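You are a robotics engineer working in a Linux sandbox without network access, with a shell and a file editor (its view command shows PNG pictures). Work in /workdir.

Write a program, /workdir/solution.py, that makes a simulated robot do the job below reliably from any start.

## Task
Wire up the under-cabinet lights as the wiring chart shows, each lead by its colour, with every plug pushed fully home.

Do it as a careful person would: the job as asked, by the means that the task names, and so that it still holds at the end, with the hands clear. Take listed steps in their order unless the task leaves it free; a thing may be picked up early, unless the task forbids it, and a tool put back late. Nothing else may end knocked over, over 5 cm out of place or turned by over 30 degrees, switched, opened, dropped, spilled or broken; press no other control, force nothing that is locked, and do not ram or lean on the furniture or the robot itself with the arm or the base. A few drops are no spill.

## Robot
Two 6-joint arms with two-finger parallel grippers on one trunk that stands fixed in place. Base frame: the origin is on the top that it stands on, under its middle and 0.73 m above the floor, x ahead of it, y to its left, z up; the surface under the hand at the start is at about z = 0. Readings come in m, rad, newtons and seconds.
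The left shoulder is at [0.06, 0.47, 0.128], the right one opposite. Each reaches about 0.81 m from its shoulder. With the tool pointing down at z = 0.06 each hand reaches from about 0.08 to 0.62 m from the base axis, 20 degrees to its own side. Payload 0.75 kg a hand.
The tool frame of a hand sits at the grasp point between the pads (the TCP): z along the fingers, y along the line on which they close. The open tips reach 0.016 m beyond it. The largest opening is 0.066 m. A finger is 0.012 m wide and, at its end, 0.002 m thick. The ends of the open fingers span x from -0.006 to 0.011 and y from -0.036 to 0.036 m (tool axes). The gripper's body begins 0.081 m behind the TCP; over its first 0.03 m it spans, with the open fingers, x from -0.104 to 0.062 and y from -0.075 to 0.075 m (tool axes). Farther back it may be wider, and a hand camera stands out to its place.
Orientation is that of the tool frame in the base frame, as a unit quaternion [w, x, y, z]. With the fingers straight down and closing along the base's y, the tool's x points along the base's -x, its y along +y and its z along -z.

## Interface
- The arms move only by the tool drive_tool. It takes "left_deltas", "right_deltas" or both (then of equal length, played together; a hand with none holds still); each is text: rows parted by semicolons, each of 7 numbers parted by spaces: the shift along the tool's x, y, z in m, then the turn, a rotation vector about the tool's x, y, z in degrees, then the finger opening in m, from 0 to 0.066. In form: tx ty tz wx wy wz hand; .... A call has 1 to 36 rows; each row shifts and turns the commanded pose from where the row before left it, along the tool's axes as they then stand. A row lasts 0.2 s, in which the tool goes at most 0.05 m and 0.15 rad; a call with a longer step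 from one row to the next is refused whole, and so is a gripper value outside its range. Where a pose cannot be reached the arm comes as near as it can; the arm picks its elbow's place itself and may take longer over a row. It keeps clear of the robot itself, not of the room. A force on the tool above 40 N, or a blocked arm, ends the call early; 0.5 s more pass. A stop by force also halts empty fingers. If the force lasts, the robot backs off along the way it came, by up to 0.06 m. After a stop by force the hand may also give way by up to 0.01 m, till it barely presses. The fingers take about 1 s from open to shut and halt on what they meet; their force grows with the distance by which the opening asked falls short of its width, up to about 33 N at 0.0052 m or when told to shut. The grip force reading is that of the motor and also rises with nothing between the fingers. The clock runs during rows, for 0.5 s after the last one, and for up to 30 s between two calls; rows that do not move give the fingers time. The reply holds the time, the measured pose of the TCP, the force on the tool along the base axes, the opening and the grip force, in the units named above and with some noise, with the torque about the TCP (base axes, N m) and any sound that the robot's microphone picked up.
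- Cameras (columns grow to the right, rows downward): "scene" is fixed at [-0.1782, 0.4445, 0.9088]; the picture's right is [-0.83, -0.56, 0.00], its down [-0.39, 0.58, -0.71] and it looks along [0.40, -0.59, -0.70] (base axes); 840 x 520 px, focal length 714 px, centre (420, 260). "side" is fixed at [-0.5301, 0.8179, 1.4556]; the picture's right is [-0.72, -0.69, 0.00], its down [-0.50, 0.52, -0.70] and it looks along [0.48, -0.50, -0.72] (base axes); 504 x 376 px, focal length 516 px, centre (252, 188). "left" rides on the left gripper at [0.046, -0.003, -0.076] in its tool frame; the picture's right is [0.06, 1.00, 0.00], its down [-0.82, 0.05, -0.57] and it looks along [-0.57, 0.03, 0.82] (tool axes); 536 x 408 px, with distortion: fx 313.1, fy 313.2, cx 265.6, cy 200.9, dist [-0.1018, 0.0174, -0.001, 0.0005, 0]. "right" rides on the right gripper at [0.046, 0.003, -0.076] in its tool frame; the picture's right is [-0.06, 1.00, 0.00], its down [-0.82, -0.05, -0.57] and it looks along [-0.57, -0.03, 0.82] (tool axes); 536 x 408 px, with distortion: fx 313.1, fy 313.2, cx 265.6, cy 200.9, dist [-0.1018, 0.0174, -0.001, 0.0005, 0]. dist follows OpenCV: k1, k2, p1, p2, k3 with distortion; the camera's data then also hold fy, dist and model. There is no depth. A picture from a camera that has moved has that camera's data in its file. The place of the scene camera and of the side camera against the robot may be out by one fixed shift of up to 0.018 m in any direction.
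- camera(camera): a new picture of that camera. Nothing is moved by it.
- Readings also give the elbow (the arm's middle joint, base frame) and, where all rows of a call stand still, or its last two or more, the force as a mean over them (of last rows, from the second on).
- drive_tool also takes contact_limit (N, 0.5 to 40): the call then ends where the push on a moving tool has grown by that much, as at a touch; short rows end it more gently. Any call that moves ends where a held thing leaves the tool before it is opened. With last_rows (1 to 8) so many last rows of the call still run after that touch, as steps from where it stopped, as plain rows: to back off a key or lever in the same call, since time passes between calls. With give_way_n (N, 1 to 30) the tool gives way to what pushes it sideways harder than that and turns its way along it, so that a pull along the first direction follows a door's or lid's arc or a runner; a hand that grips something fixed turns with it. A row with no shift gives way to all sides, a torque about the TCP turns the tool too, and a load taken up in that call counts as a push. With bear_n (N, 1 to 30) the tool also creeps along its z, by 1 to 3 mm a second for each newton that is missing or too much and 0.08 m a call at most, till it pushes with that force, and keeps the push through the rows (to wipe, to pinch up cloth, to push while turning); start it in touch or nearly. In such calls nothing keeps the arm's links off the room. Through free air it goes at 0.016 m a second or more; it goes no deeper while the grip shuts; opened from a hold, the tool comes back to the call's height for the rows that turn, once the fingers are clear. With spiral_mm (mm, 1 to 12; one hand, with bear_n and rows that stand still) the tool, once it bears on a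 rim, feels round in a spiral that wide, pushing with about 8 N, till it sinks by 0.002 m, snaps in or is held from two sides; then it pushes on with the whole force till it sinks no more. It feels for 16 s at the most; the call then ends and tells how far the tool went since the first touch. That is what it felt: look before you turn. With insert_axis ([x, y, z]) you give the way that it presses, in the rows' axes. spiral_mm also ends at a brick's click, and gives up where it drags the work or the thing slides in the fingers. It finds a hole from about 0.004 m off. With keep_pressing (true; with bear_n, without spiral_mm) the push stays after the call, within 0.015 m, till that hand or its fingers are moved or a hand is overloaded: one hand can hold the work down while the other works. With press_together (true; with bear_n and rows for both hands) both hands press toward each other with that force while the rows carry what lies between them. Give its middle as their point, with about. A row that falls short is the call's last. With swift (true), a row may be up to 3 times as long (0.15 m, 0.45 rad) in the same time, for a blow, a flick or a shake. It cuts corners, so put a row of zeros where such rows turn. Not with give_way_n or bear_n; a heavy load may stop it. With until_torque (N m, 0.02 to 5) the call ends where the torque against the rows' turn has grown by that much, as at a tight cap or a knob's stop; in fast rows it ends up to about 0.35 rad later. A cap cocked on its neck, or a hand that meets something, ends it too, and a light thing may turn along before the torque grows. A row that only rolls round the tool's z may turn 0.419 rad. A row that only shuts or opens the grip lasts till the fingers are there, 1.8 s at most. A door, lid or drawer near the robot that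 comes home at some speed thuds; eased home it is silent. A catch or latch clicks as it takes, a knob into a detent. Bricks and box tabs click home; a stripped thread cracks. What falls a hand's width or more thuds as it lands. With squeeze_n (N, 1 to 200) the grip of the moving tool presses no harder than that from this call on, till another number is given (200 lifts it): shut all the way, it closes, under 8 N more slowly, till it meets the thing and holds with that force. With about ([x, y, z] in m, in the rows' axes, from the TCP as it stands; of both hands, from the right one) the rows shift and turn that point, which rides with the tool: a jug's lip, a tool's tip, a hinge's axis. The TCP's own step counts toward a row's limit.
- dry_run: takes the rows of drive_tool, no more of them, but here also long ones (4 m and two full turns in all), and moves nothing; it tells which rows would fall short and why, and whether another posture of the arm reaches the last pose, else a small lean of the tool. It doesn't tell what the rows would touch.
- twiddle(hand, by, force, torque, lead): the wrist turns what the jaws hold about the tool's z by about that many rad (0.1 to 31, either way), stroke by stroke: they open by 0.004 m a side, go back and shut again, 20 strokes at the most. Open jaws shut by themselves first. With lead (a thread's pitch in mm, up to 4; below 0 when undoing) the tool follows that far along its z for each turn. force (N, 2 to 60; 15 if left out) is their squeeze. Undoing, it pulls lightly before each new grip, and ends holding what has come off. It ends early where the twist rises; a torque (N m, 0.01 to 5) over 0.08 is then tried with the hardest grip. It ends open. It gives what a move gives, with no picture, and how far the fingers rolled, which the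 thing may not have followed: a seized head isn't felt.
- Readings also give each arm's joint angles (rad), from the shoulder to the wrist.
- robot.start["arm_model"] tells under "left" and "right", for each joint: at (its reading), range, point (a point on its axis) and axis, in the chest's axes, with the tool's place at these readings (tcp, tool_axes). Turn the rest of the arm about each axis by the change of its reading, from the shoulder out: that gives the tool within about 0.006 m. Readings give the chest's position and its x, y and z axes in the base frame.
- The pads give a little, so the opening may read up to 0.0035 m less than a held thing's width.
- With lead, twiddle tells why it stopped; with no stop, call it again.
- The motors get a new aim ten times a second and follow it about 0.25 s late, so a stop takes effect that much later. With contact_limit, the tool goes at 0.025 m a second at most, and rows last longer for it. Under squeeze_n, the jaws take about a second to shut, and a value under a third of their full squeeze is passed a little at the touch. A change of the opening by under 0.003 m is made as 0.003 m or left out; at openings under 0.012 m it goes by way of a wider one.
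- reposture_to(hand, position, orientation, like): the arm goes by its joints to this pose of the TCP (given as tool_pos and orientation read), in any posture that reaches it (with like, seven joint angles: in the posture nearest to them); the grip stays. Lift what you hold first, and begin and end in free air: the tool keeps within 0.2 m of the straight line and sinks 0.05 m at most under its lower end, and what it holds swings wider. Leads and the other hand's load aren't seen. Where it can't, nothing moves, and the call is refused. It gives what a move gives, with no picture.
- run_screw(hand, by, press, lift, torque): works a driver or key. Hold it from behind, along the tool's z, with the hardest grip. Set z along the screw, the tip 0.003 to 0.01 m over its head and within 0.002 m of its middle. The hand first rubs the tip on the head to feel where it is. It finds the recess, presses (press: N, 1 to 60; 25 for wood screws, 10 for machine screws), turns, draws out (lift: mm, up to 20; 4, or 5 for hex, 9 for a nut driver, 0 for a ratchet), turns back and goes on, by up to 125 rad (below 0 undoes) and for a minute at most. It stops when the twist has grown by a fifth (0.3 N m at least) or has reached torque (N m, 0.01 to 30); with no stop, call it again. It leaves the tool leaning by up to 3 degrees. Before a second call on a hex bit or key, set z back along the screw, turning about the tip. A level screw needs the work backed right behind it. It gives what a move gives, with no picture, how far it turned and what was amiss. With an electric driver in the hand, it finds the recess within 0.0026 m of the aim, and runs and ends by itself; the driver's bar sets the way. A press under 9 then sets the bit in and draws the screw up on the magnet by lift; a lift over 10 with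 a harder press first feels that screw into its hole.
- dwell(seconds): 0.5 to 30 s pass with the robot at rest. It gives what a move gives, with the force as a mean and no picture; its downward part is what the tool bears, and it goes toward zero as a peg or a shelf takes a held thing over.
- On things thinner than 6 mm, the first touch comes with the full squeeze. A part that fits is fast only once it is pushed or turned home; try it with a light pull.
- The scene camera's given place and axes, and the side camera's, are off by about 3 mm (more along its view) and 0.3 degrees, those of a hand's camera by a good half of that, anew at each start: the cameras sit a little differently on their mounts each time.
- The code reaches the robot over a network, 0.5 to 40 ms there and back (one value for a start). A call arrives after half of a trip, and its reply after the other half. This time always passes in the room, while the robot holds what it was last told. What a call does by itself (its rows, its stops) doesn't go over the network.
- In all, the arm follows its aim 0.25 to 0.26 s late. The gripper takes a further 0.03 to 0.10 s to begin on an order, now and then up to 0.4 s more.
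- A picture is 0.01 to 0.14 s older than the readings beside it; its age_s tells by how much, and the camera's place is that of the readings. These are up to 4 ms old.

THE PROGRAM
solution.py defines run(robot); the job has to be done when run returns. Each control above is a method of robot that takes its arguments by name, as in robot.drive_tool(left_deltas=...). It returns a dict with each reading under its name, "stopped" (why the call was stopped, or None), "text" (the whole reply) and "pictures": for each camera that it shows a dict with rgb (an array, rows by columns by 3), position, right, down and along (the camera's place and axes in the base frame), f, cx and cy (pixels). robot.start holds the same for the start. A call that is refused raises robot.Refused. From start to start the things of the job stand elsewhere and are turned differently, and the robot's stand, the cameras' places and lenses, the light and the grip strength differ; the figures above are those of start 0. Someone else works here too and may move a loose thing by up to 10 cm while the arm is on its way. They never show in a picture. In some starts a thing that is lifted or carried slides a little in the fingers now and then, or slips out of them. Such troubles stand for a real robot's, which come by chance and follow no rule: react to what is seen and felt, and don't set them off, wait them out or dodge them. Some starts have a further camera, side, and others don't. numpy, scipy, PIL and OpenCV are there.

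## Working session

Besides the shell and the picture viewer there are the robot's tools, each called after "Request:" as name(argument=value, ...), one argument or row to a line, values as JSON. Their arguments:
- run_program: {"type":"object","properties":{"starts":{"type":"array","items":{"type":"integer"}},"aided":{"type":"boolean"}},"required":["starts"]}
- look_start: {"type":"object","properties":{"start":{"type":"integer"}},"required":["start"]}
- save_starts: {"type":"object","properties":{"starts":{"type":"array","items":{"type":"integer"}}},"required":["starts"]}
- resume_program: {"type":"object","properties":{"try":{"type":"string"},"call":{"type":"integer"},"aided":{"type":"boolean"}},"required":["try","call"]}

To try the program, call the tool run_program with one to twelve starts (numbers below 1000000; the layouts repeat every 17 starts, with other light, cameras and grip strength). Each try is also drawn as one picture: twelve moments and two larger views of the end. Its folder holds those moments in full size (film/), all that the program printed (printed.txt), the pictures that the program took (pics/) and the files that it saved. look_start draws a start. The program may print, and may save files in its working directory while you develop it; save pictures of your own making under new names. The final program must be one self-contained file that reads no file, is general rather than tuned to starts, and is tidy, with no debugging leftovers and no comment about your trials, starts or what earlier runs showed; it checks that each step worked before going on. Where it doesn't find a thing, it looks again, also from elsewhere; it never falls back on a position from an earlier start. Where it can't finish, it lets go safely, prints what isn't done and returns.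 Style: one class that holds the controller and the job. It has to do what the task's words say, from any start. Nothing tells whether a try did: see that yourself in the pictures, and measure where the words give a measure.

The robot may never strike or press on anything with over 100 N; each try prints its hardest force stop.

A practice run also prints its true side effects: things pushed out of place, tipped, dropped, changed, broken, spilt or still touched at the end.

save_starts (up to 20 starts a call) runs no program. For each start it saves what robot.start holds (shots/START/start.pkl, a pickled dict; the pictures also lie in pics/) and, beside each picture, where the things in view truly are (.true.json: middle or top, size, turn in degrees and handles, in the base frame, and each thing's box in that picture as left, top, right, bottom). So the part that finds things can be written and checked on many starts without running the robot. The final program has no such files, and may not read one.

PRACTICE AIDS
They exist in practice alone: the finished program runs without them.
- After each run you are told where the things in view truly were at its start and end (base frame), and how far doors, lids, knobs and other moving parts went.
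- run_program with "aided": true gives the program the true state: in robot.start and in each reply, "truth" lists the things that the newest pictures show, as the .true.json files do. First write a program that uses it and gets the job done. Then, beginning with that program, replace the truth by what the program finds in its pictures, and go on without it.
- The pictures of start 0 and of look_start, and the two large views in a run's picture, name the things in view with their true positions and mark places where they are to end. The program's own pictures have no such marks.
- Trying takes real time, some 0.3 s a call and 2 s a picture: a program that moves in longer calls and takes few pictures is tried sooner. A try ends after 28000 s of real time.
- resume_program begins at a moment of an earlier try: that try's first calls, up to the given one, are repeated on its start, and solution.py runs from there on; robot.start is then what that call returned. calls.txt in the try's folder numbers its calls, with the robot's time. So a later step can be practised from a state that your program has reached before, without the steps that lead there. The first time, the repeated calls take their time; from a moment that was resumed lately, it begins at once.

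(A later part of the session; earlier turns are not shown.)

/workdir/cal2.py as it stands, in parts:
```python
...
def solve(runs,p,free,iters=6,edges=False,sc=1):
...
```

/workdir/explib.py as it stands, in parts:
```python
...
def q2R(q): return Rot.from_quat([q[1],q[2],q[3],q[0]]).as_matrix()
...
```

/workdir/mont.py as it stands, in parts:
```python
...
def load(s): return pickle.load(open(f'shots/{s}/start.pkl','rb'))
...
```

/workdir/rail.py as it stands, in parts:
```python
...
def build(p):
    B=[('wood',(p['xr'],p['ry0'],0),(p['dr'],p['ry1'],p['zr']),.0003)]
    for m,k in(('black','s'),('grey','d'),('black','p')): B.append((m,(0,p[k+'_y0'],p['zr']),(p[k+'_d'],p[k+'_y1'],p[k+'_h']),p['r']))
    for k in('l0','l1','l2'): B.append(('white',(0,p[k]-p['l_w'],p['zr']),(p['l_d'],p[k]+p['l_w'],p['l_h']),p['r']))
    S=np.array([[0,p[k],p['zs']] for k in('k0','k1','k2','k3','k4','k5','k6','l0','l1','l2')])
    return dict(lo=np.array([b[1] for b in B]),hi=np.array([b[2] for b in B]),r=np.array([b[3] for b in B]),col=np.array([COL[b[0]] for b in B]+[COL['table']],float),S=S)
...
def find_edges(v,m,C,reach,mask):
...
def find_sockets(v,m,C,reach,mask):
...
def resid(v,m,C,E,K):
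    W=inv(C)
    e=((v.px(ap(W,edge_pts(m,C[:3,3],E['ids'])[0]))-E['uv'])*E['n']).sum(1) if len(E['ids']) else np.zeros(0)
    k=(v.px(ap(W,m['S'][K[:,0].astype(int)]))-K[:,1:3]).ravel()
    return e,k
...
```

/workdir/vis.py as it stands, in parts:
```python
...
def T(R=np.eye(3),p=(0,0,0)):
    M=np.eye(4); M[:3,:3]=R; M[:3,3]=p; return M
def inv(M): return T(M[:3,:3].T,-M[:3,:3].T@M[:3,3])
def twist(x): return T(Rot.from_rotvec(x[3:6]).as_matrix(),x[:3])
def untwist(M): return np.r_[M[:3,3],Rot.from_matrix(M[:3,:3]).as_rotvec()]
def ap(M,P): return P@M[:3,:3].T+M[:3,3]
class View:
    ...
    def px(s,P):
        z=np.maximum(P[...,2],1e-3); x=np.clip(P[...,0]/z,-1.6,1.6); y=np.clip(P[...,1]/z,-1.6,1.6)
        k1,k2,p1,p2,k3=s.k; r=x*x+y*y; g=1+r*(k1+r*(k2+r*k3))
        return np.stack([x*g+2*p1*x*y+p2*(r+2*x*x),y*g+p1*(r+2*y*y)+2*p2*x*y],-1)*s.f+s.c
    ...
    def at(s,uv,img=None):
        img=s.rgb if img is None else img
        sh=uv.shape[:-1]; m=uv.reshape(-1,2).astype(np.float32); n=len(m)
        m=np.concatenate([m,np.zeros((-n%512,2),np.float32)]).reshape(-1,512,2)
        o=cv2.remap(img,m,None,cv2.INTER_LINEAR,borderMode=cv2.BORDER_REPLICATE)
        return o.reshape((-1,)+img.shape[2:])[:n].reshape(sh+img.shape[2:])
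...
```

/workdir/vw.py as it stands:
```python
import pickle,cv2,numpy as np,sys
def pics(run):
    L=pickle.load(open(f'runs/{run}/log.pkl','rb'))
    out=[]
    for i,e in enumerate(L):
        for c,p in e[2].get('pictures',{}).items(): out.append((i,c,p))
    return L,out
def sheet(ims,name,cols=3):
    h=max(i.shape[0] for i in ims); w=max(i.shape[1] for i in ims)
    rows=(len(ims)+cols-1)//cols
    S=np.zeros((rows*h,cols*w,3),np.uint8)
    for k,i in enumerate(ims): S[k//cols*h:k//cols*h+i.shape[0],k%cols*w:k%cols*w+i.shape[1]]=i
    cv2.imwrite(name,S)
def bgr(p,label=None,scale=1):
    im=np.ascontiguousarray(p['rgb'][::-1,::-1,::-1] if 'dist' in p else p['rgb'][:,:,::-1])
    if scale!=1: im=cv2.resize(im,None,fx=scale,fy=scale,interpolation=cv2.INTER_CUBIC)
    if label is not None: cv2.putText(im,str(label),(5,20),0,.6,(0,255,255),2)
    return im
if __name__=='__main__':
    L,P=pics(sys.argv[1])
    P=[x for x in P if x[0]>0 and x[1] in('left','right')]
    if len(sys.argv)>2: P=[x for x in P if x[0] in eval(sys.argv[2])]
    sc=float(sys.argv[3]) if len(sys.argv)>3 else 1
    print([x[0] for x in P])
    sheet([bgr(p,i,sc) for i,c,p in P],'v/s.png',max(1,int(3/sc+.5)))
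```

View /workdir/v/s.png

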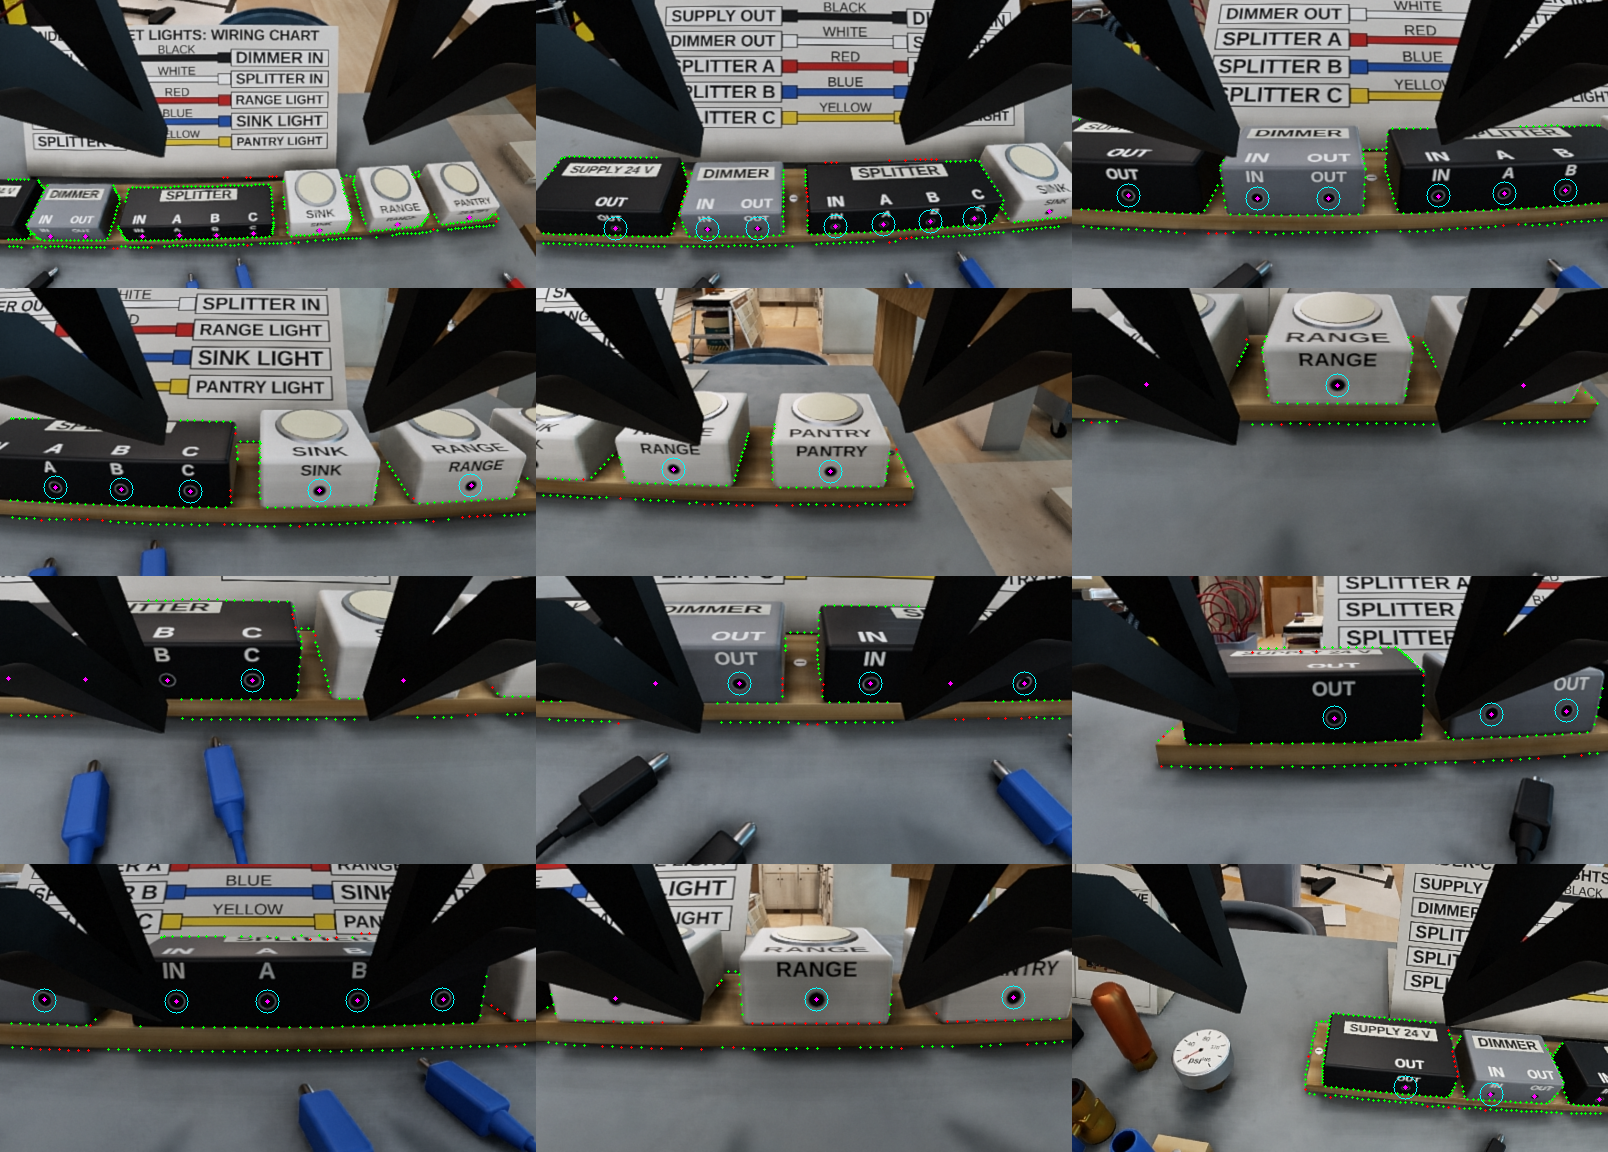

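```bash
cd /workdir; cat > kin.py <<'E'
from vis import *
J6=[0,1,3,4,5,6]
class Chain:
    def __init__(s,start,h):
        m=start['arm_model'][h]; ch=np.array(start['chest position'])
        s.q0=np.array(m['at'])[J6]; s.lim=np.array(m['range'])[J6]
        s.ax=np.array(m['axis'])[J6]; s.ax/=np.linalg.norm(s.ax,axis=1,keepdims=True); s.pt=np.array(m['point'])[J6]+ch
        u,_,v=np.linalg.svd(np.array(m['tool_axes']).T); s.M=T(u@v,np.array(m['tcp'])+ch)
    def frames(s,q):
        A=np.eye(4); ax=[];pt=[]
        Rs=Rot.from_rotvec(s.ax*(q-s.q0)[:,None]).as_matrix()
        for R,a,p in zip(Rs,s.ax,s.pt):
            ax.append(A[:3,:3]@a); pt.append(ap(A,p)); A=A@T(R,p-R@p)
        return A@s.M,np.array(ax),np.array(pt)
    def fk(s,q): return s.frames(q)[0]
    def jac(s,q):
        M,ax,pt=s.frames(q)
        return np.vstack([np.cross(ax,M[:3,3]-pt).T,ax.T])
E
cat > k1.py <<'E'
from kin import *
from vw import *
from explib import q2R
from scipy.optimize import least_squares
BA=pickle.load(open('ba.pkl','rb'))
for run,(F,M) in BA.items():
    L,_=pics(run); st=L[0][2]
    for h in('right',):
        ch=Chain(st,h); Fs=[f for f in F if f['hand']==h]
        print(run,h)
        if run.endswith('0') or run.endswith('5'):
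          for f in Fs:
            q=np.array(f['o'][h+'_joint angles'])[J6]; d=untwist(inv(f['tool'])@ch.fk(q))
            mount=inv(f['tool'])@f['v'].read
            C=f['C'].copy(); C[:3,3]*=.98577
            if f is Fs[0]: pass
            true=T(p=[.46,-.215,0])@C@inv(mount)
            print(f['i'],q.round(2),'fk-read',(d[:3]*1e3).round(1),np.degrees(d[3:]).round(2),'| true-read',((true-f['tool'])[:3,3]*1e3).round(1),np.degrees(Rot.from_matrix(true[:3,:3]@f['tool'][:3,:3].T).as_rotvec()).round(2))
E
python3 k1.py
```

```text
003_start0 right
2 [ 0.72 -0.07  1.44 -0.16  1.59  0.7 ] fk-read [-0.3  0.1  0.1] [0.03 0.11 0.  ] | true-read [ 8.2 -6.4  1.2] [-2.53 -1.46 -0.5 ]
4 [ 0.27 -0.3   2.02 -0.1   1.1   0.3 ] fk-read [ 0.7 -0.   0.4] [0.06 0.13 0.01] | true-read [ 6.3 -5.7  0.3] [-3.22 -0.21  0.72]
6 [ 0.97  0.31  1.3  -0.3   1.35  1.  ] fk-read [-0.4  0.2 -0.1] [-0.01 -0.03  0.03] | true-read [ 7.3 -2.9  1.9] [-2.01 -2.24  0.16]
8 [ 1.16  0.74  0.96 -0.58  1.24  1.29] fk-read [-0.5 -0.   0.1] [ 0.03 -0.   -0.06] | true-read [ 4.3 -0.5  4.1] [-1.22 -2.52  0.49]
10 [ 1.06  0.41  1.55 -0.65  0.99  1.37] fk-read [ 0.5  0.4 -0.1] [ 0.06 -0.01 -0.12] | true-read [6.  1.5 3.8] [-1.39 -2.37  1.24]
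12 [ 0.9   0.1   2.   -0.7   0.78  1.34] fk-read [0.5 0.3 0.3] [ 0.09  0.09 -0.02] | true-read [6.7 1.2 2.9] [-1.65 -1.84  1.7 ]
14 [ 0.67 -0.11  2.25 -0.67  0.62  1.15] fk-read [-0.2 -0.2 -0.1] [-0.03 -0.04  0.03] | true-read [6.8 0.2 1.3] [-2.13 -1.33  1.86]
16 [ 0.32 -0.27  2.41 -0.42  0.46  0.64] fk-read [-0.1  0.  -0. ] [ 0.09  0.01 -0.05] | true-read [ 5.6 -0.7 -0.6] [-2.69 -0.44  2.01]
18 [-0.13 -0.31  2.45  0.2   0.41 -0.29] fk-read [ 0.3 -0.1  0.3] [-0.01 -0.    0.02] | true-read [ 3.4  0.2 -2.9] [-2.71  0.98  2.27]
20 [-0.11 -0.05  2.28  0.08  0.57 -0.16] fk-read [-0.1  0.5 -0.2] [ 0.03 -0.04  0.  ] | true-read [ 3.  -1.7 -1.2] [-2.37  1.07  2.23]
22 [ 0.18 -0.04  2.27 -0.1   0.58  0.25] fk-read [ 0.1  0.2 -0.3] [ 0.04 -0.08 -0.05] | true-read [ 4.2 -2.3 -1.2] [-2.62  0.08  2.21]
24 [ 0.44  0.03  2.18 -0.24  0.63  0.61] fk-read [-0.6 -0.  -0.4] [-0.02 -0.06  0.12] | true-read [-0.1 -3.   8.1] [-2.38  1.75  2.3 ]
26 [ 0.64  0.15  2.02 -0.31  0.72  0.85] fk-read [0.4 0.  0.4] [ 0.08  0.08 -0.04] | true-read [ 5.6 -1.9  0.2] [-2.26 -1.16  2.01]
28 [ 0.8   0.29  1.8  -0.33  0.83  1.  ] fk-read [ 0.3 -0.1  0.2] [0.   0.09 0.05] | true-read [ 5.5 -1.7  0.4] [-2.12 -1.6   1.76]
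30 [ 0.92  0.47  1.51 -0.34  0.97  1.08] fk-read [ 0.3  0.7 -0.2] [-0.05 -0.09 -0.03] | true-read [ 5.3 -1.2  1.5] [-1.95 -1.89  1.43]
32 [ 1.01  0.7   1.11 -0.32  1.17  1.11] fk-read [0.2 0.1 0.4] [ 0.07  0.06 -0.  ] | true-read [ 4.9 -1.8  1.8] [-1.81 -2.24  0.84]
34 [ 1.16  0.86  0.96 -0.7   1.13  1.4 ] fk-read [-0.2  0.3 -0.3] [-0.05 -0.05 -0.11] | true-read [3.2 1.3 4. ] [-1.1  -2.51  0.85]
36 [ 1.07  0.56  1.53 -0.82  0.88  1.56] fk-read [-0.6 -0.5 -0.1] [0.13 0.04 0.06] | true-read [4.3 3.8 3.7] [-1.09 -2.24  1.63]
38 [ 0.92  0.29  2.   -0.98  0.66  1.66] fk-read [0.3 0.  0.3] [-0.03  0.03  0.02] | true-read [5.3 4.3 2.6] [-1.29 -1.76  2.14]
40 [ 0.66  0.05  2.33 -1.16  0.45  1.67] fk-read [-0.4 -0.4 -0.3] [0.   0.03 0.18] | true-read [6.1 3.9 1.1] [-1.6  -1.27  2.45]
42 [ 0.23 -0.09  2.51 -1.26  0.16  1.44] fk-read [-0.7  0.4 -0.1] [-0.09 -0.02  0.09] | true-read [ 5.3  2.8 -0.8] [-2.22 -0.29  2.56]
44 [ 0.03 -0.11  2.54 -1.06  0.02  1.08] fk-read [ 0.2  0.2 -0. ] [0.05 0.13 0.04] | true-read [ 4.   3.  -1.3] [-2.23  0.39  2.63]
003_start1 right
003_start5 right
2 [ 0.73 -0.09  1.46 -0.17  1.58  0.7 ] fk-read [ 0.5 -0.2  0.1] [ 0.   -0.03  0.05] | true-read [ 5.3 -6.5 -1.7] [ 3.27  2.07 -2.07]
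4 [ 0.27 -0.3   2.03 -0.11  1.09  0.31] fk-read [-0.3 -0.2  0.3] [ 0.04 -0.15  0.05] | true-read [ 6.8 -1.6  1. ] [ 3.55  0.57 -2.86]
6 [ 0.98  0.31  1.3  -0.3   1.35  1.01] fk-read [-0.5 -0.3 -0.1] [-0.01  0.07 -0.01] | true-read [ 4.1 -4.9 -2.3] [ 2.78  2.24 -2.55]
8 [ 1.17  0.74  0.97 -0.59  1.25  1.3 ] fk-read [ 0.1 -0.2  0.3] [0.06 0.04 0.01] | true-read [  5.5 -10.4  -1.5] [ 2.85  3.   -2.57]
10 [ 1.07  0.4   1.57 -0.66  0.99  1.39] fk-read [ 0.3 -0.5  0.8] [ 0.03 -0.03  0.1 ] | true-read [ 5.1 -2.8 -2.2] [ 3.05  2.25 -3.19]
12 [ 0.9   0.1   2.   -0.7   0.78  1.35] fk-read [-0.3  0.   0.1] [-0.01 -0.07 -0.02] | true-read [ 4.2 -3.9 -2.4] [ 3.27  1.91 -3.37]
14 [ 0.68 -0.12  2.26 -0.68  0.63  1.16] fk-read [ 0.3 -0.   0.3] [ 0.01  0.06 -0.05] | true-read [ 4.3 -4.7 -2.4] [ 3.55  1.37 -3.47]
16 [ 0.32 -0.28  2.42 -0.43  0.46  0.64] fk-read [0.  0.2 0.5] [ 0.02 -0.03 -0.15] | true-read [ 6.  -2.6 -0.8] [ 3.39  0.39 -3.07]
18 [-0.13 -0.31  2.45  0.19  0.4  -0.3 ] fk-read [-0.3  0.   0.3] [ 0.03 -0.05  0.02] | true-read [ 7.3 -5.8  0.7] [ 2.92 -0.41 -3.22]
20 [-0.1  -0.06  2.28  0.08  0.56 -0.16] fk-read [-0.  -0.2  0.3] [ 0.08 -0.07 -0.02] | true-read [ 6.5 -7.   1.4] [ 2.9  -0.82 -4.22]
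22 [ 0.18 -0.04  2.27 -0.1   0.57  0.25] fk-read [-0.1  0.2  0.3] [-0.06 -0.06 -0.02] | true-read [ 6.2 -7.6 -0.3] [ 3.19  0.07 -4.32]
24 [ 0.43  0.02  2.2  -0.25  0.62  0.61] fk-read [0.1 0.5 0.3] [-0.03 -0.08 -0.05] | true-read [ 4.9 -8.9 -0.3] [ 3.4   0.84 -4.27]
26 [ 0.64  0.14  2.03 -0.32  0.71  0.85] fk-read [-0.2 -0.3  0.1] [-0.02 -0.02 -0.03] | true-read [ 4.4 -7.4 -1.7] [ 3.17  1.04 -3.98]
28 [ 0.8   0.28  1.82 -0.34  0.82  1.  ] fk-read [-0.5  0.1 -0.2] [-0.03 -0.04  0.07] | true-read [ 4.3 -7.  -1.7] [ 2.98  1.59 -3.76]
30 [ 0.92  0.47  1.52 -0.35  0.96  1.09] fk-read [0.2 0.3 0.2] [-0.04 -0.02  0.01] | true-read [  4.2 -10.2  -1.1] [ 2.83  2.02 -3.59]
32 [ 1.02  0.7   1.12 -0.33  1.16  1.12] fk-read [ 0.1 -0.2  0.3] [0.06 0.02 0.01] | true-read [ 5.  -9.3 -2.5] [ 2.76  2.19 -3.14]
34 [ 1.16  0.86  0.95 -0.71  1.13  1.4 ] fk-read [ 0.5  0.2 -0.1] [-0.12 -0.   -0.  ] | true-read [ 5.1 -7.6 -4.4] [ 2.81  2.8  -2.25]
36 [ 1.07  0.56  1.54 -0.83  0.88  1.57] fk-read [-0.2 -0.   0. ] [0.06 0.02 0.01] | true-read [ 4.8 -3.8 -4.1] [ 3.2   2.27 -3.24]
38 [ 0.91  0.29  1.99 -0.99  0.66  1.66] fk-read [ 0.1  0.3 -0. ] [-0.1   0.07  0.01] | true-read [ 4.2 -5.5 -2.5] [ 3.24  1.94 -3.72]
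40 [ 0.65  0.08  2.32 -1.2   0.44  1.7 ] fk-read [ 0.3 -0.2  0.5] [0.05 0.05 0.06] | true-read [ 4.4 -4.9 -2.6] [ 3.41  1.39 -3.85]
42 [ 0.22 -0.08  2.5  -1.29  0.15  1.46] fk-read [-0.3  0.   0.2] [ 0.03 -0.05 -0.04] | true-read [ 5.3 -4.9 -1.5] [ 3.44  0.51 -3.55]
44 [ 0.02 -0.1   2.54 -1.2   0.01  1.22] fk-read [0.9 0.3 0.2] [-0.09  0.14 -0.08] | true-read [ 4.9 -8.9 -0.8] [ 3.62  0.02 -3.75]
003_start8 right
```

```bash
cd /workdir; cat > k2.py <<'E'
from kin import *
from vw import *
from explib import q2R
from scipy.optimize import least_squares
BA=pickle.load(open('ba.pkl','rb'))
def grav(ch,q):
    M,ax,pt=ch.frames(q); t=np.zeros(6)
    for j0,m,c in((1,.8,(pt[1]+pt[2])/2),(2,.7,(pt[2]+pt[4])/2),(5,.9,ap(M,np.array([-.01,0,-.11])))):
        t[:j0+1]+=(ax*np.cross(c-pt,[0,0,-9.8*m])).sum(1)[:j0+1]
    return t
for run,(F,M) in BA.items():
    L,_=pics(run); st=L[0][2]; h='right'
    ch=Chain(st,h); Fs=[f for f in F if f['hand']==h and len(f['K'])>=2]
    sg={};prev=None;s=np.zeros(6)
    for i,e in enumerate(L):
        if h+'_joint angles' in e[2]:
            q=np.array(e[2][h+'_joint angles'])[J6]
            if prev is not None: s=np.clip(s+(q-prev)/.01,-1,1)
            prev=q
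        sg[i]=s
    D=[]
    for f in Fs:
        q=np.array(f['o'][h+'_joint angles'])[J6]; D.append((f,q,ch.fk(q),inv(f['tool'])@f['v'].read,grav(ch,q),sg[f['i']]))
    def res(x,use):
        out=[]; rail=T(Rot.from_euler('z',x[2]).as_matrix(),[.46+x[0],-.215+x[1],0])
        for f,q,M0,mount,g,s in D:
            C=f['C'].copy(); C[:3,3]*=.98577+x[3]
            tool=ch.fk(q+x[4:10]+x[10:16]*g*use[0]-x[16:22]*s*use[1])@inv(M0)@f['tool']
            d=untwist(inv(tool)@rail@C@inv(mount@twist(x[22:28])))
            out+=[d[:3]*1e3,np.degrees(d[3:])*5]
        return np.concatenate(out+[x[4:10]/.05*.3,x[10:16]/.01*.3,x[16:22]/.01*.3,x[22:25]/.0015*.3,x[25:28]/.003*.3,[x[2]/.05*.3]])
    print(run,len(D))
    for use in((0,0),(1,0),(1,1)):
        r=least_squares(res,np.zeros(28),args=(use,),loss='soft_l1'); e=r.fun[:6*len(D)].reshape(-1,6); e[:,3:]/=5
        print('  ',use,'rms',np.sqrt((e**2).mean(0)).round(2))
    x=r.x; print('   rail',x[:2].round(4),np.degrees(x[2]).round(2),'scale',x[3].round(4),'off',np.degrees(x[4:10]).round(2),'\n   sag deg/Nm',np.degrees(x[10:16]).round(2),'backl',np.degrees(x[16:22]).round(2),'mount',(x[22:25]*1e3).round(1),np.degrees(x[25:28]).round(2))
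E
python3 k2.py
```

```text
003_start0 16
   (0, 0) rms [0.51 0.33 0.22 0.04 0.06 0.1 ]
   (1, 0) rms [0.42 0.29 0.19 0.05 0.07 0.06]
   (1, 1) rms [0.33 0.23 0.17 0.06 0.06 0.04]
   rail [-0.0048 -0.0013] -0.48 scale 0.0011 off [ 0.48  0.16  0.32 -3.4   0.31  0.68] 
   sag deg/Nm [ 0.   -0.02 -0.09  0.74  0.29 -0.  ] backl [-0.    0.02  0.09  0.    0.02 -0.06] mount [ 0.6 -1.5 -1.6] [ 0.15 -0.12 -0.09]
003_start1 16
   (0, 0) rms [0.65 0.97 0.41 0.07 0.08 0.1 ]
   (1, 0) rms [0.64 0.99 0.38 0.06 0.07 0.1 ]
   (1, 1) rms [0.38 0.52 0.42 0.07 0.05 0.07]
   rail [-0.018   0.0032] 0.21 scale -0.0006 off [-0.21  0.34  0.13  0.65  3.01 -5.5 ] 
   sag deg/Nm [ 0.   -0.02 -0.01  0.41 -0.05  0.  ] backl [ 0.02  0.13  0.3   0.07  0.06 -0.01] mount [-0.5  1.6 -2.3] [-0.16  0.19  0.11]
003_start5 15
   (0, 0) rms [0.92 2.51 0.88 0.13 0.14 0.18]
   (1, 0) rms [0.91 2.59 0.85 0.13 0.12 0.14]
   (1, 1) rms [0.74 1.25 0.81 0.12 0.08 0.13]
   rail [-0.0082  0.0062] 0.53 scale 0.0017 off [-0.53  0.31  0.47  2.23 -0.75  1.8 ] 
   sag deg/Nm [ 0.   -0.08 -0.02  1.56  0.05 -0.01] backl [0.17 0.35 0.68 0.05 0.21 0.01] mount [-0.9  0.5 -2. ] [0.24 0.29 0.21]
003_start8 14
   (0, 0) rms [0.36 0.32 0.25 0.07 0.05 0.05]
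   (1, 0) rms [0.35 0.32 0.22 0.07 0.04 0.05]
   (1, 1) rms [0.25 0.3  0.16 0.06 0.04 0.05]
   rail [-0.0096  0.0083] 0.41 scale -0.0015 off [-0.41  0.44 -0.24  2.76  0.29  2.39] 
   sag deg/Nm [ 0.   -0.04  0.04  0.05 -0.22 -0.01] backl [-0.01 -0.01  0.1  -0.01  0.07 -0.03] mount [-0.4 -0.4  0.6] [0.05 0.08 0.07]
```

```bash
cd /workdir
cat > z.py <<'E'
from rail import *
from vw import *
BA=pickle.load(open('ba.pkl','rb'))
ims=[]
F={f['i']:f for f in BA['003_start0'][0]}
for i,(cx,cy) in ((26,(-.042,-.025)),(28,(-.055,.025)),(30,(-.045,.19)),(32,(-.045,.19))):
    f=F[i]; C=f['C'].copy(); C[:3,3]*=.98577
    X,Y=np.meshgrid(cx+np.arange(.04,-.04,-1/8000),cy+np.arange(.025,-.025,-1/8000),indexing='ij')
    im=f['v'].at(f['v'].px(ap(inv(C),np.stack([X,Y,0*X+.006],-1))))[:,:,::-1]
    im=np.ascontiguousarray((255*(im/255)**.7).astype(np.uint8))
    im[::40,::4]=255; im[::4,::40]=255; ims.append(im); print(C[:3,3]-[cx,cy,0])
sheet(ims,'v/s.png',4)
E
python3 z.py
```

```text
[-0.0747 -0.0197  0.1138]
[-0.0618  0.01    0.1148]
[-0.0725 -0.0748  0.1138]
[-0.0728  0.0055  0.1141]
```

View /workdir/v/s.png

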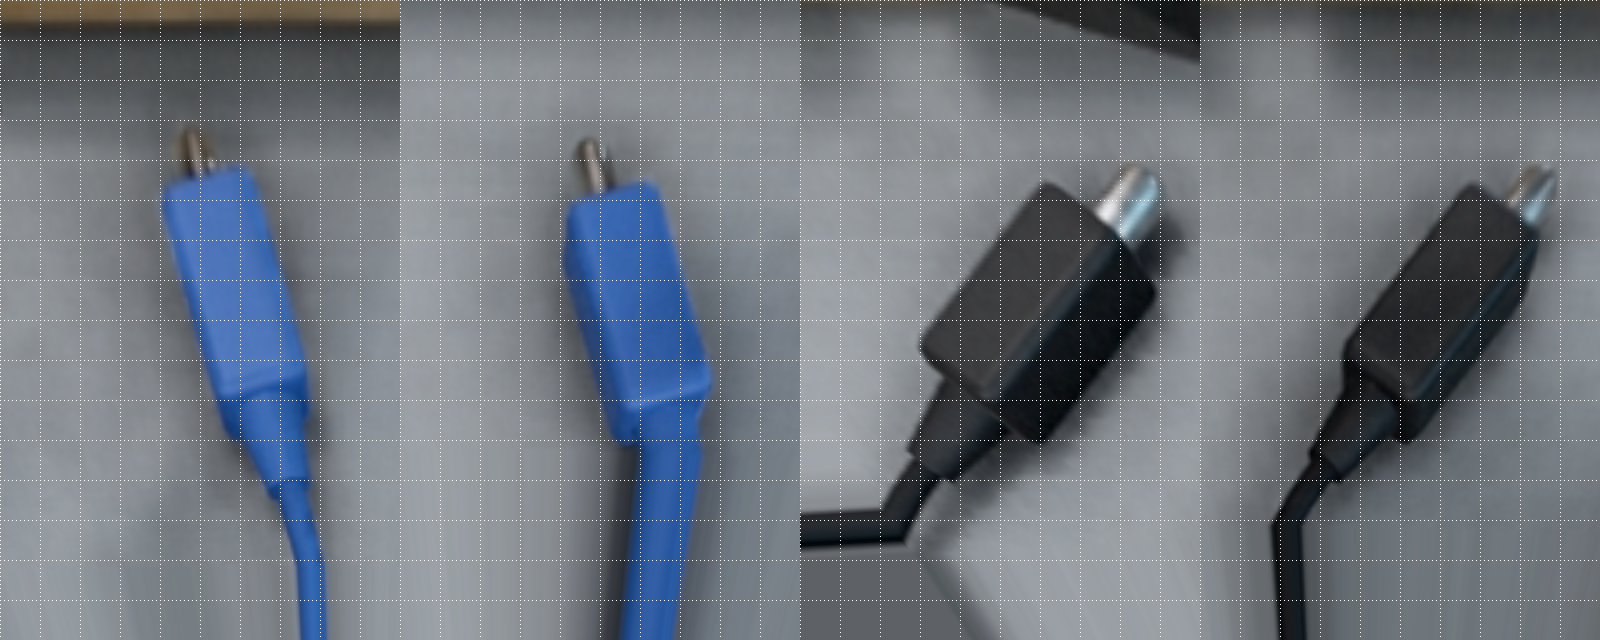

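```bash
cd /workdir
cat >> kin.py <<'E'
    def ik(s,X,q,n=30):
        q=np.array(q,float)
        for i in range(n):
            M=s.fk(q); e=np.r_[X[:3,3]-M[:3,3],Rot.from_matrix(X[:3,:3]@M[:3,:3].T).as_rotvec()]
            if np.abs(e).max()<1e-6: break
            J=s.jac(q); d=np.linalg.solve(J.T@J+1e-5*np.eye(6),J.T@e); q+=d*min(1,.4/np.abs(d).max())
        return q
E
cat > k3.py <<'E'
from kin import *
from vw import *
from explib import q2R
for run,rng in(('002_start0',range(1,45)),('003_start5',range(1,42))):
    L,_=pics(run); h='right'; ch=Chain(L[0][2],h); prev=np.array(L[0][2][h+'_joint angles'])[J6]; pc=prev
    print(run)
    for i in rng:
        e=L[i]
        if e[0]!='drive_tool': continue
        o=e[2]; q=np.array(o[h+'_joint angles'])[J6]; q=ch.ik(T(q2R(o[h+'_orientation']),o[h+'_tool_pos']),q); qc=ch.ik(T(*e[3][h]),q)
        tau=ch.jac(q).T@np.r_[o[h+'_force'],o[h+'_wrist_torque']]
        print('%2d'%i,'dcmd',' '.join('%5.0f'%x for x in (qc-pc)*1e3),'| err',' '.join('%5.1f'%x for x in(q-qc)*1e3),'| tau',' '.join('%5.2f'%x for x in tau)); pc=qc
E
python3 k3.py
```

```text
002_start0
 1 dcmd   -16   -26   287    -2  -275   -13 | err   1.9  14.9 -14.3   0.9  11.1  -2.0 | tau  0.18 -0.14 -2.26  0.13 -1.20 -0.00
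 2 dcmd     0    -0    -0    -0     0     0 | err   2.3  14.2 -10.0   0.9   7.4  -1.6 | tau  0.18 -0.13 -2.51  0.13 -1.25 -0.00
 3 dcmd     0     0     0     0     0     0 | err   2.3  14.2 -10.0   0.9   7.4  -1.6 | tau  0.16  0.06 -1.86  0.18 -0.99  0.05
 5 dcmd  -353  -221   765  -312 -1118  -124 | err  -4.6   7.2 -16.2  28.6  18.4 -20.5 | tau  0.18 -0.34 -1.80  0.03 -0.77  0.07
 7 dcmd  -390   313   -32   678  -301  -955 | err   3.1  -4.5   7.3  14.1  14.3 -20.5 | tau  0.17  0.19  1.85 -0.04  0.95  0.00
 9 dcmd   336    10   -11  -910    27  1167 | err  -9.5  -4.7   7.1  56.7  -8.9 -53.4 | tau -0.01  0.06  1.71  0.09  0.54  0.01
11 dcmd   295    83   -98  -291   151   518 | err  -3.8  -7.7   5.9  25.1  -3.5 -23.2 | tau -0.43 -0.06  1.77  0.24  0.67  0.08
13 dcmd   224   129  -169   -13   151   182 | err  -0.8  -5.3   8.4  -0.4  -3.4  -2.9 | tau -0.24  0.25  2.32  0.23  0.81 -0.10
15 dcmd   161   155  -229    56   142    55 | err   1.5  -3.2   6.4  -3.7  -1.3  -0.8 | tau -0.65  0.52  2.21  0.25  0.92 -0.06
17 dcmd   115   177  -289    71   147    -9 | err   0.4  -8.2  13.2  -3.8  -2.9   1.0 | tau -0.33 -0.35  1.69  0.27  1.03 -0.01
19 dcmd    85   213  -374    71   173   -54 | err   1.2  -1.1   7.8  -3.8  -2.2   1.5 | tau -1.62  0.70  3.01  0.27  1.99 -0.00
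21 dcmd    57   266  -497    59   220  -100 | err   1.8   4.0   4.6  -3.6  -2.5  -0.3 | tau -1.66  0.66  2.77  0.12  2.69  0.02
24 dcmd  -248  -954  1488  -229  -556   206 | err  -1.3  11.0  -7.7   5.7   4.3  -2.1 | tau  0.66  0.16 -2.03 -0.18 -1.00  0.07
26 dcmd    -6     4    -4     1    -3    -6 | err   0.7   6.0   0.9   1.2   3.7   0.3 | tau  0.29  0.24 -0.96 -0.15 -0.41 -0.02
27 dcmd    -5     4    -4     1    -3    -6 | err   0.6   1.9   5.4   0.6   4.7  -1.6 | tau  0.27  0.77  0.50  0.13  0.07 -0.02
28 dcmd    -5     4    -5     1    -3    -6 | err   1.7  -1.3   8.1  -2.0   4.3   3.6 | tau -0.25  0.56  1.64  0.23  0.79 -0.03
29 dcmd     5    -4     5    -1     3     6 | err  -4.3   2.7   2.3   3.3   2.2  -6.4 | tau -0.22  0.92  0.98  0.16  0.23 -0.00
30 dcmd     5    -4     4    -1     3     6 | err  -6.8   6.5  -3.5   6.5   0.8  -9.3 | tau  0.20  0.08 -0.79 -0.02 -0.44  0.07
31 dcmd     6    -4     4    -1     3     6 | err  -3.7  10.8  -7.4   2.1   0.2  -2.5 | tau  0.53 -0.12 -2.30 -0.26 -1.25  0.07
32 dcmd     4     5    -6     1     3     3 | err  -5.0   4.5  -0.3   1.7  -3.6  -4.1 | tau  0.30  0.33 -0.71 -0.01 -0.72  0.03
33 dcmd     4     5    -6     1     3     3 | err  -5.1   0.1   5.1   0.9  -4.9  -5.1 | tau -0.06  0.76  1.68  0.36  0.27  0.00
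34 dcmd     4     5    -6     1     3     3 | err  -5.1  -4.6   8.2   2.3  -3.2  -4.9 | tau -0.63  0.62  2.33  0.45  0.77  0.07
35 dcmd    -4    -5     6    -1    -3    -3 | err  -0.8  -0.1   1.8   3.7   0.5  -3.4 | tau -0.10  0.07  0.39  0.15  0.21  0.05
36 dcmd    -4    -5     6    -1    -3    -3 | err   1.4   4.1  -3.2   4.4   2.3  -2.6 | tau  0.48 -0.05 -0.75  0.04 -0.33  0.06
37 dcmd    -4    -5     6    -1    -3    -3 | err   1.0   9.2  -8.9   4.6   5.6  -0.1 | tau  0.83  0.04 -2.02 -0.16 -0.99  0.06
38 dcmd    -0    -5    -3     7     5    -9 | err  -0.5  13.1  -4.2  -3.3  -1.6   0.5 | tau  0.75  0.47 -1.42 -0.15 -1.01 -0.01
39 dcmd    -0    -5    -3     7     5    -9 | err  -1.3  13.7  -0.6  -2.7  -6.7   1.9 | tau  0.16  1.15 -0.16 -0.01 -0.71 -0.01
40 dcmd    -0    -5    -3     7     5    -9 | err   0.7  15.3  -0.1  -2.5  -1.2   2.6 | tau  0.19  1.22  0.23  0.05 -0.60 -0.04
41 dcmd     0     5     3    -7    -5     9 | err  -0.4   9.6  -2.5   5.2   2.0  -7.4 | tau  0.33  0.71 -0.21  0.17 -0.40  0.10
42 dcmd     0     5     3    -7    -5     9 | err  -0.3   4.5  -4.0   1.6   2.8  -4.3 | tau  0.73 -0.16 -1.48 -0.06 -0.63  0.06
43 dcmd     0     5     3    -7    -5     9 | err  -0.5  -0.6  -4.7   0.4   1.8  -0.6 | tau  0.15 -0.91 -1.57 -0.24 -0.26  0.07
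44 dcmd     0     0     0    -0     0     0 | err   0.1   0.3  -5.3  -0.1   3.9  -0.2 | tau  0.06 -0.58 -0.06 -0.00  0.09 -0.01
003_start5
 1 dcmd   528    59  -109  -170  -162   510 | err   0.2 -16.4  21.6   3.4   3.9  -5.4 | tau -0.02  0.65  2.43  0.24  1.57 -0.02
 3 dcmd  -454  -242   595    69  -491  -403 | err   2.7  14.3  -5.1  -7.1   2.7   7.3 | tau  0.06 -0.08 -2.24 -0.13 -1.36 -0.00
 5 dcmd   702   620  -740  -190   263   706 | err   5.2  -1.3  16.2 -10.4  -4.4   7.4 | tau -0.69  0.79  2.86  0.23  1.81  0.06
 7 dcmd   191   434  -343  -296  -109   289 | err   7.4  -7.2  22.6  -3.3   1.6  -0.4 | tau -0.91  1.08  3.08  0.54  2.40  0.02
 9 dcmd   -98  -361   621   -61  -267    82 | err   7.5  24.2  -1.7  -6.2  11.6   5.0 | tau  0.87  0.14 -2.73 -0.38 -1.89 -0.00
11 dcmd  -169  -296   435   -46  -203   -43 | err   2.0  11.6   2.3  -7.8   9.0  10.0 | tau  0.68  0.45 -2.06 -0.15 -1.30  0.10
13 dcmd  -229  -214   257    34  -158  -197 | err  11.1   9.9  -3.5 -16.1  12.5  16.5 | tau  0.51  0.54 -1.72 -0.20 -1.01 -0.01
15 dcmd  -354  -158   156   252  -155  -509 | err   0.9  10.0   0.9 -14.3  -1.5   9.3 | tau  0.21  0.36 -1.88 -0.16 -0.95 -0.04
17 dcmd  -453   -32    28   605   -41  -924 | err   6.6   9.2   6.8  -0.5 -17.1  -3.5 | tau  0.03 -0.02  0.24 -0.05  0.01 -0.05
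19 dcmd    32   272  -171  -129   152   136 | err   0.7 -11.1  11.7  14.2  -4.3  -6.0 | tau -0.19  0.54  2.25 -0.05  0.98  0.03
21 dcmd   282     8   -10  -176     6   413 | err  -0.7  -6.5   9.0   5.0  -6.3  -2.1 | tau  0.14  0.29  2.31  0.18  1.10  0.05
23 dcmd   257    70   -87  -135    54   351 | err  -0.8 -15.7  20.0  -1.7  -7.7   3.5 | tau -0.16  0.50  2.39  0.19  1.08  0.06
25 dcmd   208   116  -157   -71    86   244 | err  -2.4 -11.2  14.3  -3.0  -2.5   0.3 | tau -0.42  0.25  1.90  0.15  0.93  0.05
27 dcmd   159   148  -221   -23   112   150 | err  -0.4 -16.5  25.3  -6.0  -5.8   3.1 | tau -0.63  0.44  2.21  0.10  1.16  0.01
29 dcmd   120   179  -291     3   141    82 | err   4.4  -1.9  15.0 -10.7  -6.6   4.5 | tau -0.26  0.29  2.53  0.19  1.61 -0.02
31 dcmd    91   228  -402    15   192    30 | err   4.6  -5.3  18.7 -11.3  -6.1   1.2 | tau -0.69  0.38  2.59  0.02  2.02 -0.04
33 dcmd   149   149  -142  -392   -40   299 | err  -2.5  13.6 -13.7   2.7  10.1 -13.5 | tau -1.30  0.35  2.32  0.31  2.29  0.01
35 dcmd   -86  -315   583  -116  -249   154 | err  -2.1  26.5  -6.8  -3.6   4.7   0.6 | tau  1.25  1.07 -2.03 -0.20 -1.74  0.02
37 dcmd  -157  -272   462  -164  -218   101 | err  -5.2  26.5 -14.9  -3.2   4.2  -2.9 | tau  0.63  0.73 -2.08 -0.35 -1.18  0.01
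39 dcmd  -264  -223   329  -188  -219     8 | err  -4.7  31.2 -16.1 -17.8  -1.0  17.6 | tau  0.65  0.39 -1.82 -0.23 -0.77  0.02
41 dcmd  -432  -147   183  -110  -289  -218 | err  -2.5  23.7 -19.9   7.9  -1.4  -7.3 | tau -0.16  0.56 -1.66 -0.19 -0.12 -0.09
```

```bash
cd /workdir; cat > cal3.py <<'E'
from cal2 import *
import rail
p=pickle.load(open('params.pkl','rb')); BA=pickle.load(open('ba.pkl','rb')); s=.98577
for k in p: p[k]*=s
dy=.277-p['k0']
for k in p:
    if k in('ry0','ry1','l0','l1','l2') or k[0]=='k' or '_y' in k: p[k]+=dy
for F,M in BA.values():
    for f in F: f['C'][:3,3]*=s; f['C'][1,3]+=dy
runs=list(BA.values())
p.update(k0=.277,k1=.202,k2=.162,k3=.1,k4=.06,k5=.02,k6=-.02,l0=-.093,l1=-.185,l2=-.277)
fr=[k for k in p if k not in('k0','l2')]
for reach in(3,2,2):
    m=build(p)
    for F,M in runs:
        for f in F: f['E']=find_edges(f['v'],m,f['C'],reach,f['mask']); f['K']=find_sockets(f['v'],m,f['C'],reach+2,f['mask'])
    p=solve(runs,p,fr,3,True,.4)
print({k:round(float(v)*1e3,2) for k,v in p.items()})
pickle.dump(p,open('params2.pkl','wb')); pickle.dump(BA,open('ba2.pkl','wb'))
m=build(p); from collections import defaultdict
D=defaultdict(list)
for r,(F,M) in enumerate(runs):
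    for f in F:
        e,k=resid(f['v'],m,f['C'],f['E'],f['K'])
        for i,x,g in zip(f['E']['ids'],e,f['E']['g']):
            ff=i[2:].copy(); ff[int(i[1])]=9
            D[int(i[0]),''.join('-+*'[min(2,int(a))] for a in ff)].append((x,g,r))
for k in sorted(D):
    a=np.array(D[k])
    if len(a)>60: print(k,len(a),'med %.2f mad %.2f g %.0f'%(np.median(a[:,0]),np.median(np.abs(a[:,0]-np.median(a[:,0]))),np.median(a[:,1])),[round(float(np.median(a[a[:,2]==r,0])),2) for r in range(4) if (a[:,2]==r).any()])
# socket profile
for idx in((3,4,5,6),(1,2),(7,8,9)):
    pr=[]
    for F,M in runs:
        for f in F:
            for k in f['K']:
                S=m['S'][int(k[0])]
                if int(k[0]) in idx and np.linalg.norm(f['C'][:3,3]-S)<.15:
                    r=np.arange(0,6.1,.4)*1e-3; a=np.array([0,.3,-.3,3.14,2.84,3.44])
                    pr.append(f['v'].at(f['v'].px(ap(inv(f['C']),S+r[:,None,None]*np.stack([0*a,np.cos(a),np.sin(a)],-1)))).mean((1,2)))
    print(np.mean(pr,0).round(0))
E
time python3 cal3.py
```

```text
median |r| edge,sock,epi [np.float64(0.277), np.float64(0.038), np.float64(0.141)] [14856, 568, 28627]
median |r| edge,sock,epi [np.float64(0.249), np.float64(0.036), np.float64(0.14)] [13989, 568, 28627]
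median |r| edge,sock,epi [np.float64(0.247), np.float64(0.036), np.float64(0.14)] [13966, 568, 28627]
{'zr': 10.44, 'xr': -0.73, 'dr': 79.32, 'ry0': -328.41, 'ry1': 365.78, 'zs': 24.68, 'r': 4.59, 's_y0': 234.67, 's_y1': 349.57, 's_d': 60.5, 's_h': 46.74, 'd_y0': 141.93, 'd_y1': 222.15, 'd_d': 55.63, 'd_h': 45.81, 'p_y0': -42.43, 'p_y1': 122.64, 'p_d': 50.88, 'p_h': 44.65, 'l_w': 34.3, 'l_d': 69.1, 'l_h': 45.29, 'l0': -93.05, 'l1': -185.04, 'l2': -277.0, 'k0': 277.0, 'k1': 202.1, 'k2': 162.12, 'k3': 100.09, 'k4': 60.05, 'k5': 20.02, 'k6': -20.02}
(0, '*++') 103 med -0.05 mad 0.42 g 9 [-0.13, -0.06, 0.03, -0.04]
(0, '*-+') 89 med 0.05 mad 0.32 g 9 [-0.01, -0.03, 0.24, -0.04]
(0, '+*+') 257 med -0.00 mad 0.32 g 10 [0.09, -0.27, -0.19, 0.29]
(0, '-*-') 4592 med -0.03 mad 0.38 g 6 [-0.02, -0.11, -0.12, 0.22]
(1, '*++') 171 med -0.24 mad 0.25 g 66 [-0.23, -0.22, -0.31, -0.33]
(1, '*-+') 181 med 0.35 mad 0.42 g 51 [0.28, 0.37, 0.28, 0.54]
(1, '*--') 80 med -0.51 mad 0.41 g 24 [-0.44, -0.76, -0.33, -0.61]
(1, '+*+') 652 med 0.02 mad 0.12 g 41 [-0.0, 0.05, 0.06, -0.02]
(1, '+-*') 74 med -0.37 mad 0.10 g 57 [-0.36, -0.44, -0.28, -0.38]
(1, '-*-') 850 med -0.01 mad 0.13 g 48 [-0.06, 0.13, -0.0, -0.06]
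(1, '-+*') 104 med 0.20 mad 0.15 g 71 [0.17, 0.32, 0.26, 0.06]
(1, '--*') 119 med 0.16 mad 0.25 g 35 [0.1, 0.2, 0.19, 0.13]
(2, '*++') 74 med -0.01 mad 0.11 g 80 [0.02, -0.09, -0.15, 0.01]
(2, '*+-') 98 med -0.04 mad 0.15 g 6 [-0.11, 0.05, -0.05, -0.09]
(2, '*-+') 77 med -0.00 mad 0.12 g 82 [0.02, -0.09, -0.01, -0.03]
(2, '*--') 106 med 0.03 mad 0.22 g 6 [0.02, -0.1, 0.17, -0.05]
(2, '-*-') 661 med -0.11 mad 0.14 g 12 [-0.14, -0.05, -0.08, -0.19]
(2, '-+*') 103 med -0.07 mad 0.16 g 13 [-0.12, -0.06, -0.01, -0.09]
(2, '--*') 112 med -0.35 mad 0.35 g 14 [-0.51, -0.39, -0.06, -0.35]
(3, '*+-') 150 med -0.18 mad 0.15 g 28 [-0.21, -0.05, -0.12, -0.22]
(3, '*-+') 111 med 0.14 mad 0.23 g 28 [0.11, 0.1, 0.37, 0.08]
(3, '+*+') 799 med 0.01 mad 0.23 g 41 [-0.01, 0.02, -0.03, 0.04]
(3, '++*') 103 med 0.16 mad 0.11 g 50 [0.06, 0.26, 0.21, 0.13]
(3, '+-*') 63 med -0.19 mad 0.09 g 42 [-0.18, -0.44, -0.09, -0.21]
(3, '-*-') 1202 med 0.05 mad 0.17 g 50 [0.01, 0.13, 0.16, -0.08]
(3, '--*') 91 med 0.12 mad 0.19 g 28 [0.16, 0.08, 0.17, 0.04]
(4, '*+-') 90 med 0.15 mad 0.17 g 13 [0.11, 0.25, 0.18, 0.09]
(4, '*--') 147 med 0.03 mad 0.19 g 27 [0.05, -0.12, 0.05, 0.07]
(4, '-*-') 482 med 0.28 mad 0.27 g 39 [0.4, 0.13, 0.28, 0.37]
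(4, '-+*') 80 med -0.17 mad 0.39 g 47 [-0.22, -0.1, -0.22, -0.09]
(4, '--*') 75 med -0.08 mad 0.18 g 50 [-0.13, -0.05, -0.21, -0.04]
(5, '*++') 70 med 0.18 mad 0.14 g 74 [0.31, 0.06, 0.13, 0.35]
(5, '*+-') 124 med -0.06 mad 0.28 g 15 [0.06, -0.33, 0.07, -0.11]
(5, '*-+') 70 med 0.03 mad 0.09 g 78 [0.1, -0.05, 0.0, 0.11]
(5, '*--') 126 med 0.01 mad 0.13 g 24 [0.23, -0.11, -0.0, 0.06]
(5, '-*-') 386 med 0.44 mad 0.29 g 34 [0.55, 0.35, 0.46, 0.4]
(5, '-+*') 93 med 0.07 mad 0.26 g 39 [0.12, -0.0, 0.07, 0.2]
(5, '--*') 125 med -0.07 mad 0.16 g 53 [0.08, -0.12, -0.13, -0.07]
(6, '*+-') 220 med -0.05 mad 0.20 g 15 [-0.12, 0.01, -0.08, -0.05]
(6, '-*-') 315 med 0.34 mad 0.20 g 31 [0.41, 0.32, 0.36, 0.3]
(6, '--*') 75 med -0.20 mad 0.26 g 40 [-0.11, -0.24, -0.19, -0.22]
[ 5.  5.  5.  5.  4.  4.  7. 21. 49. 67. 47. 20.  8.  7.  7.  7.]
[ 4.  4.  4.  4.  4.  4.  5. 17. 45. 68. 65. 59. 58. 58. 58. 58.]
[  3.   3.   3.   3.   3.   3.   4.  13.  36.  65.  88. 104. 108. 107. 107. 107.]
real	0m19.452s
user	0m16.998s
sys	0m1.096s
```

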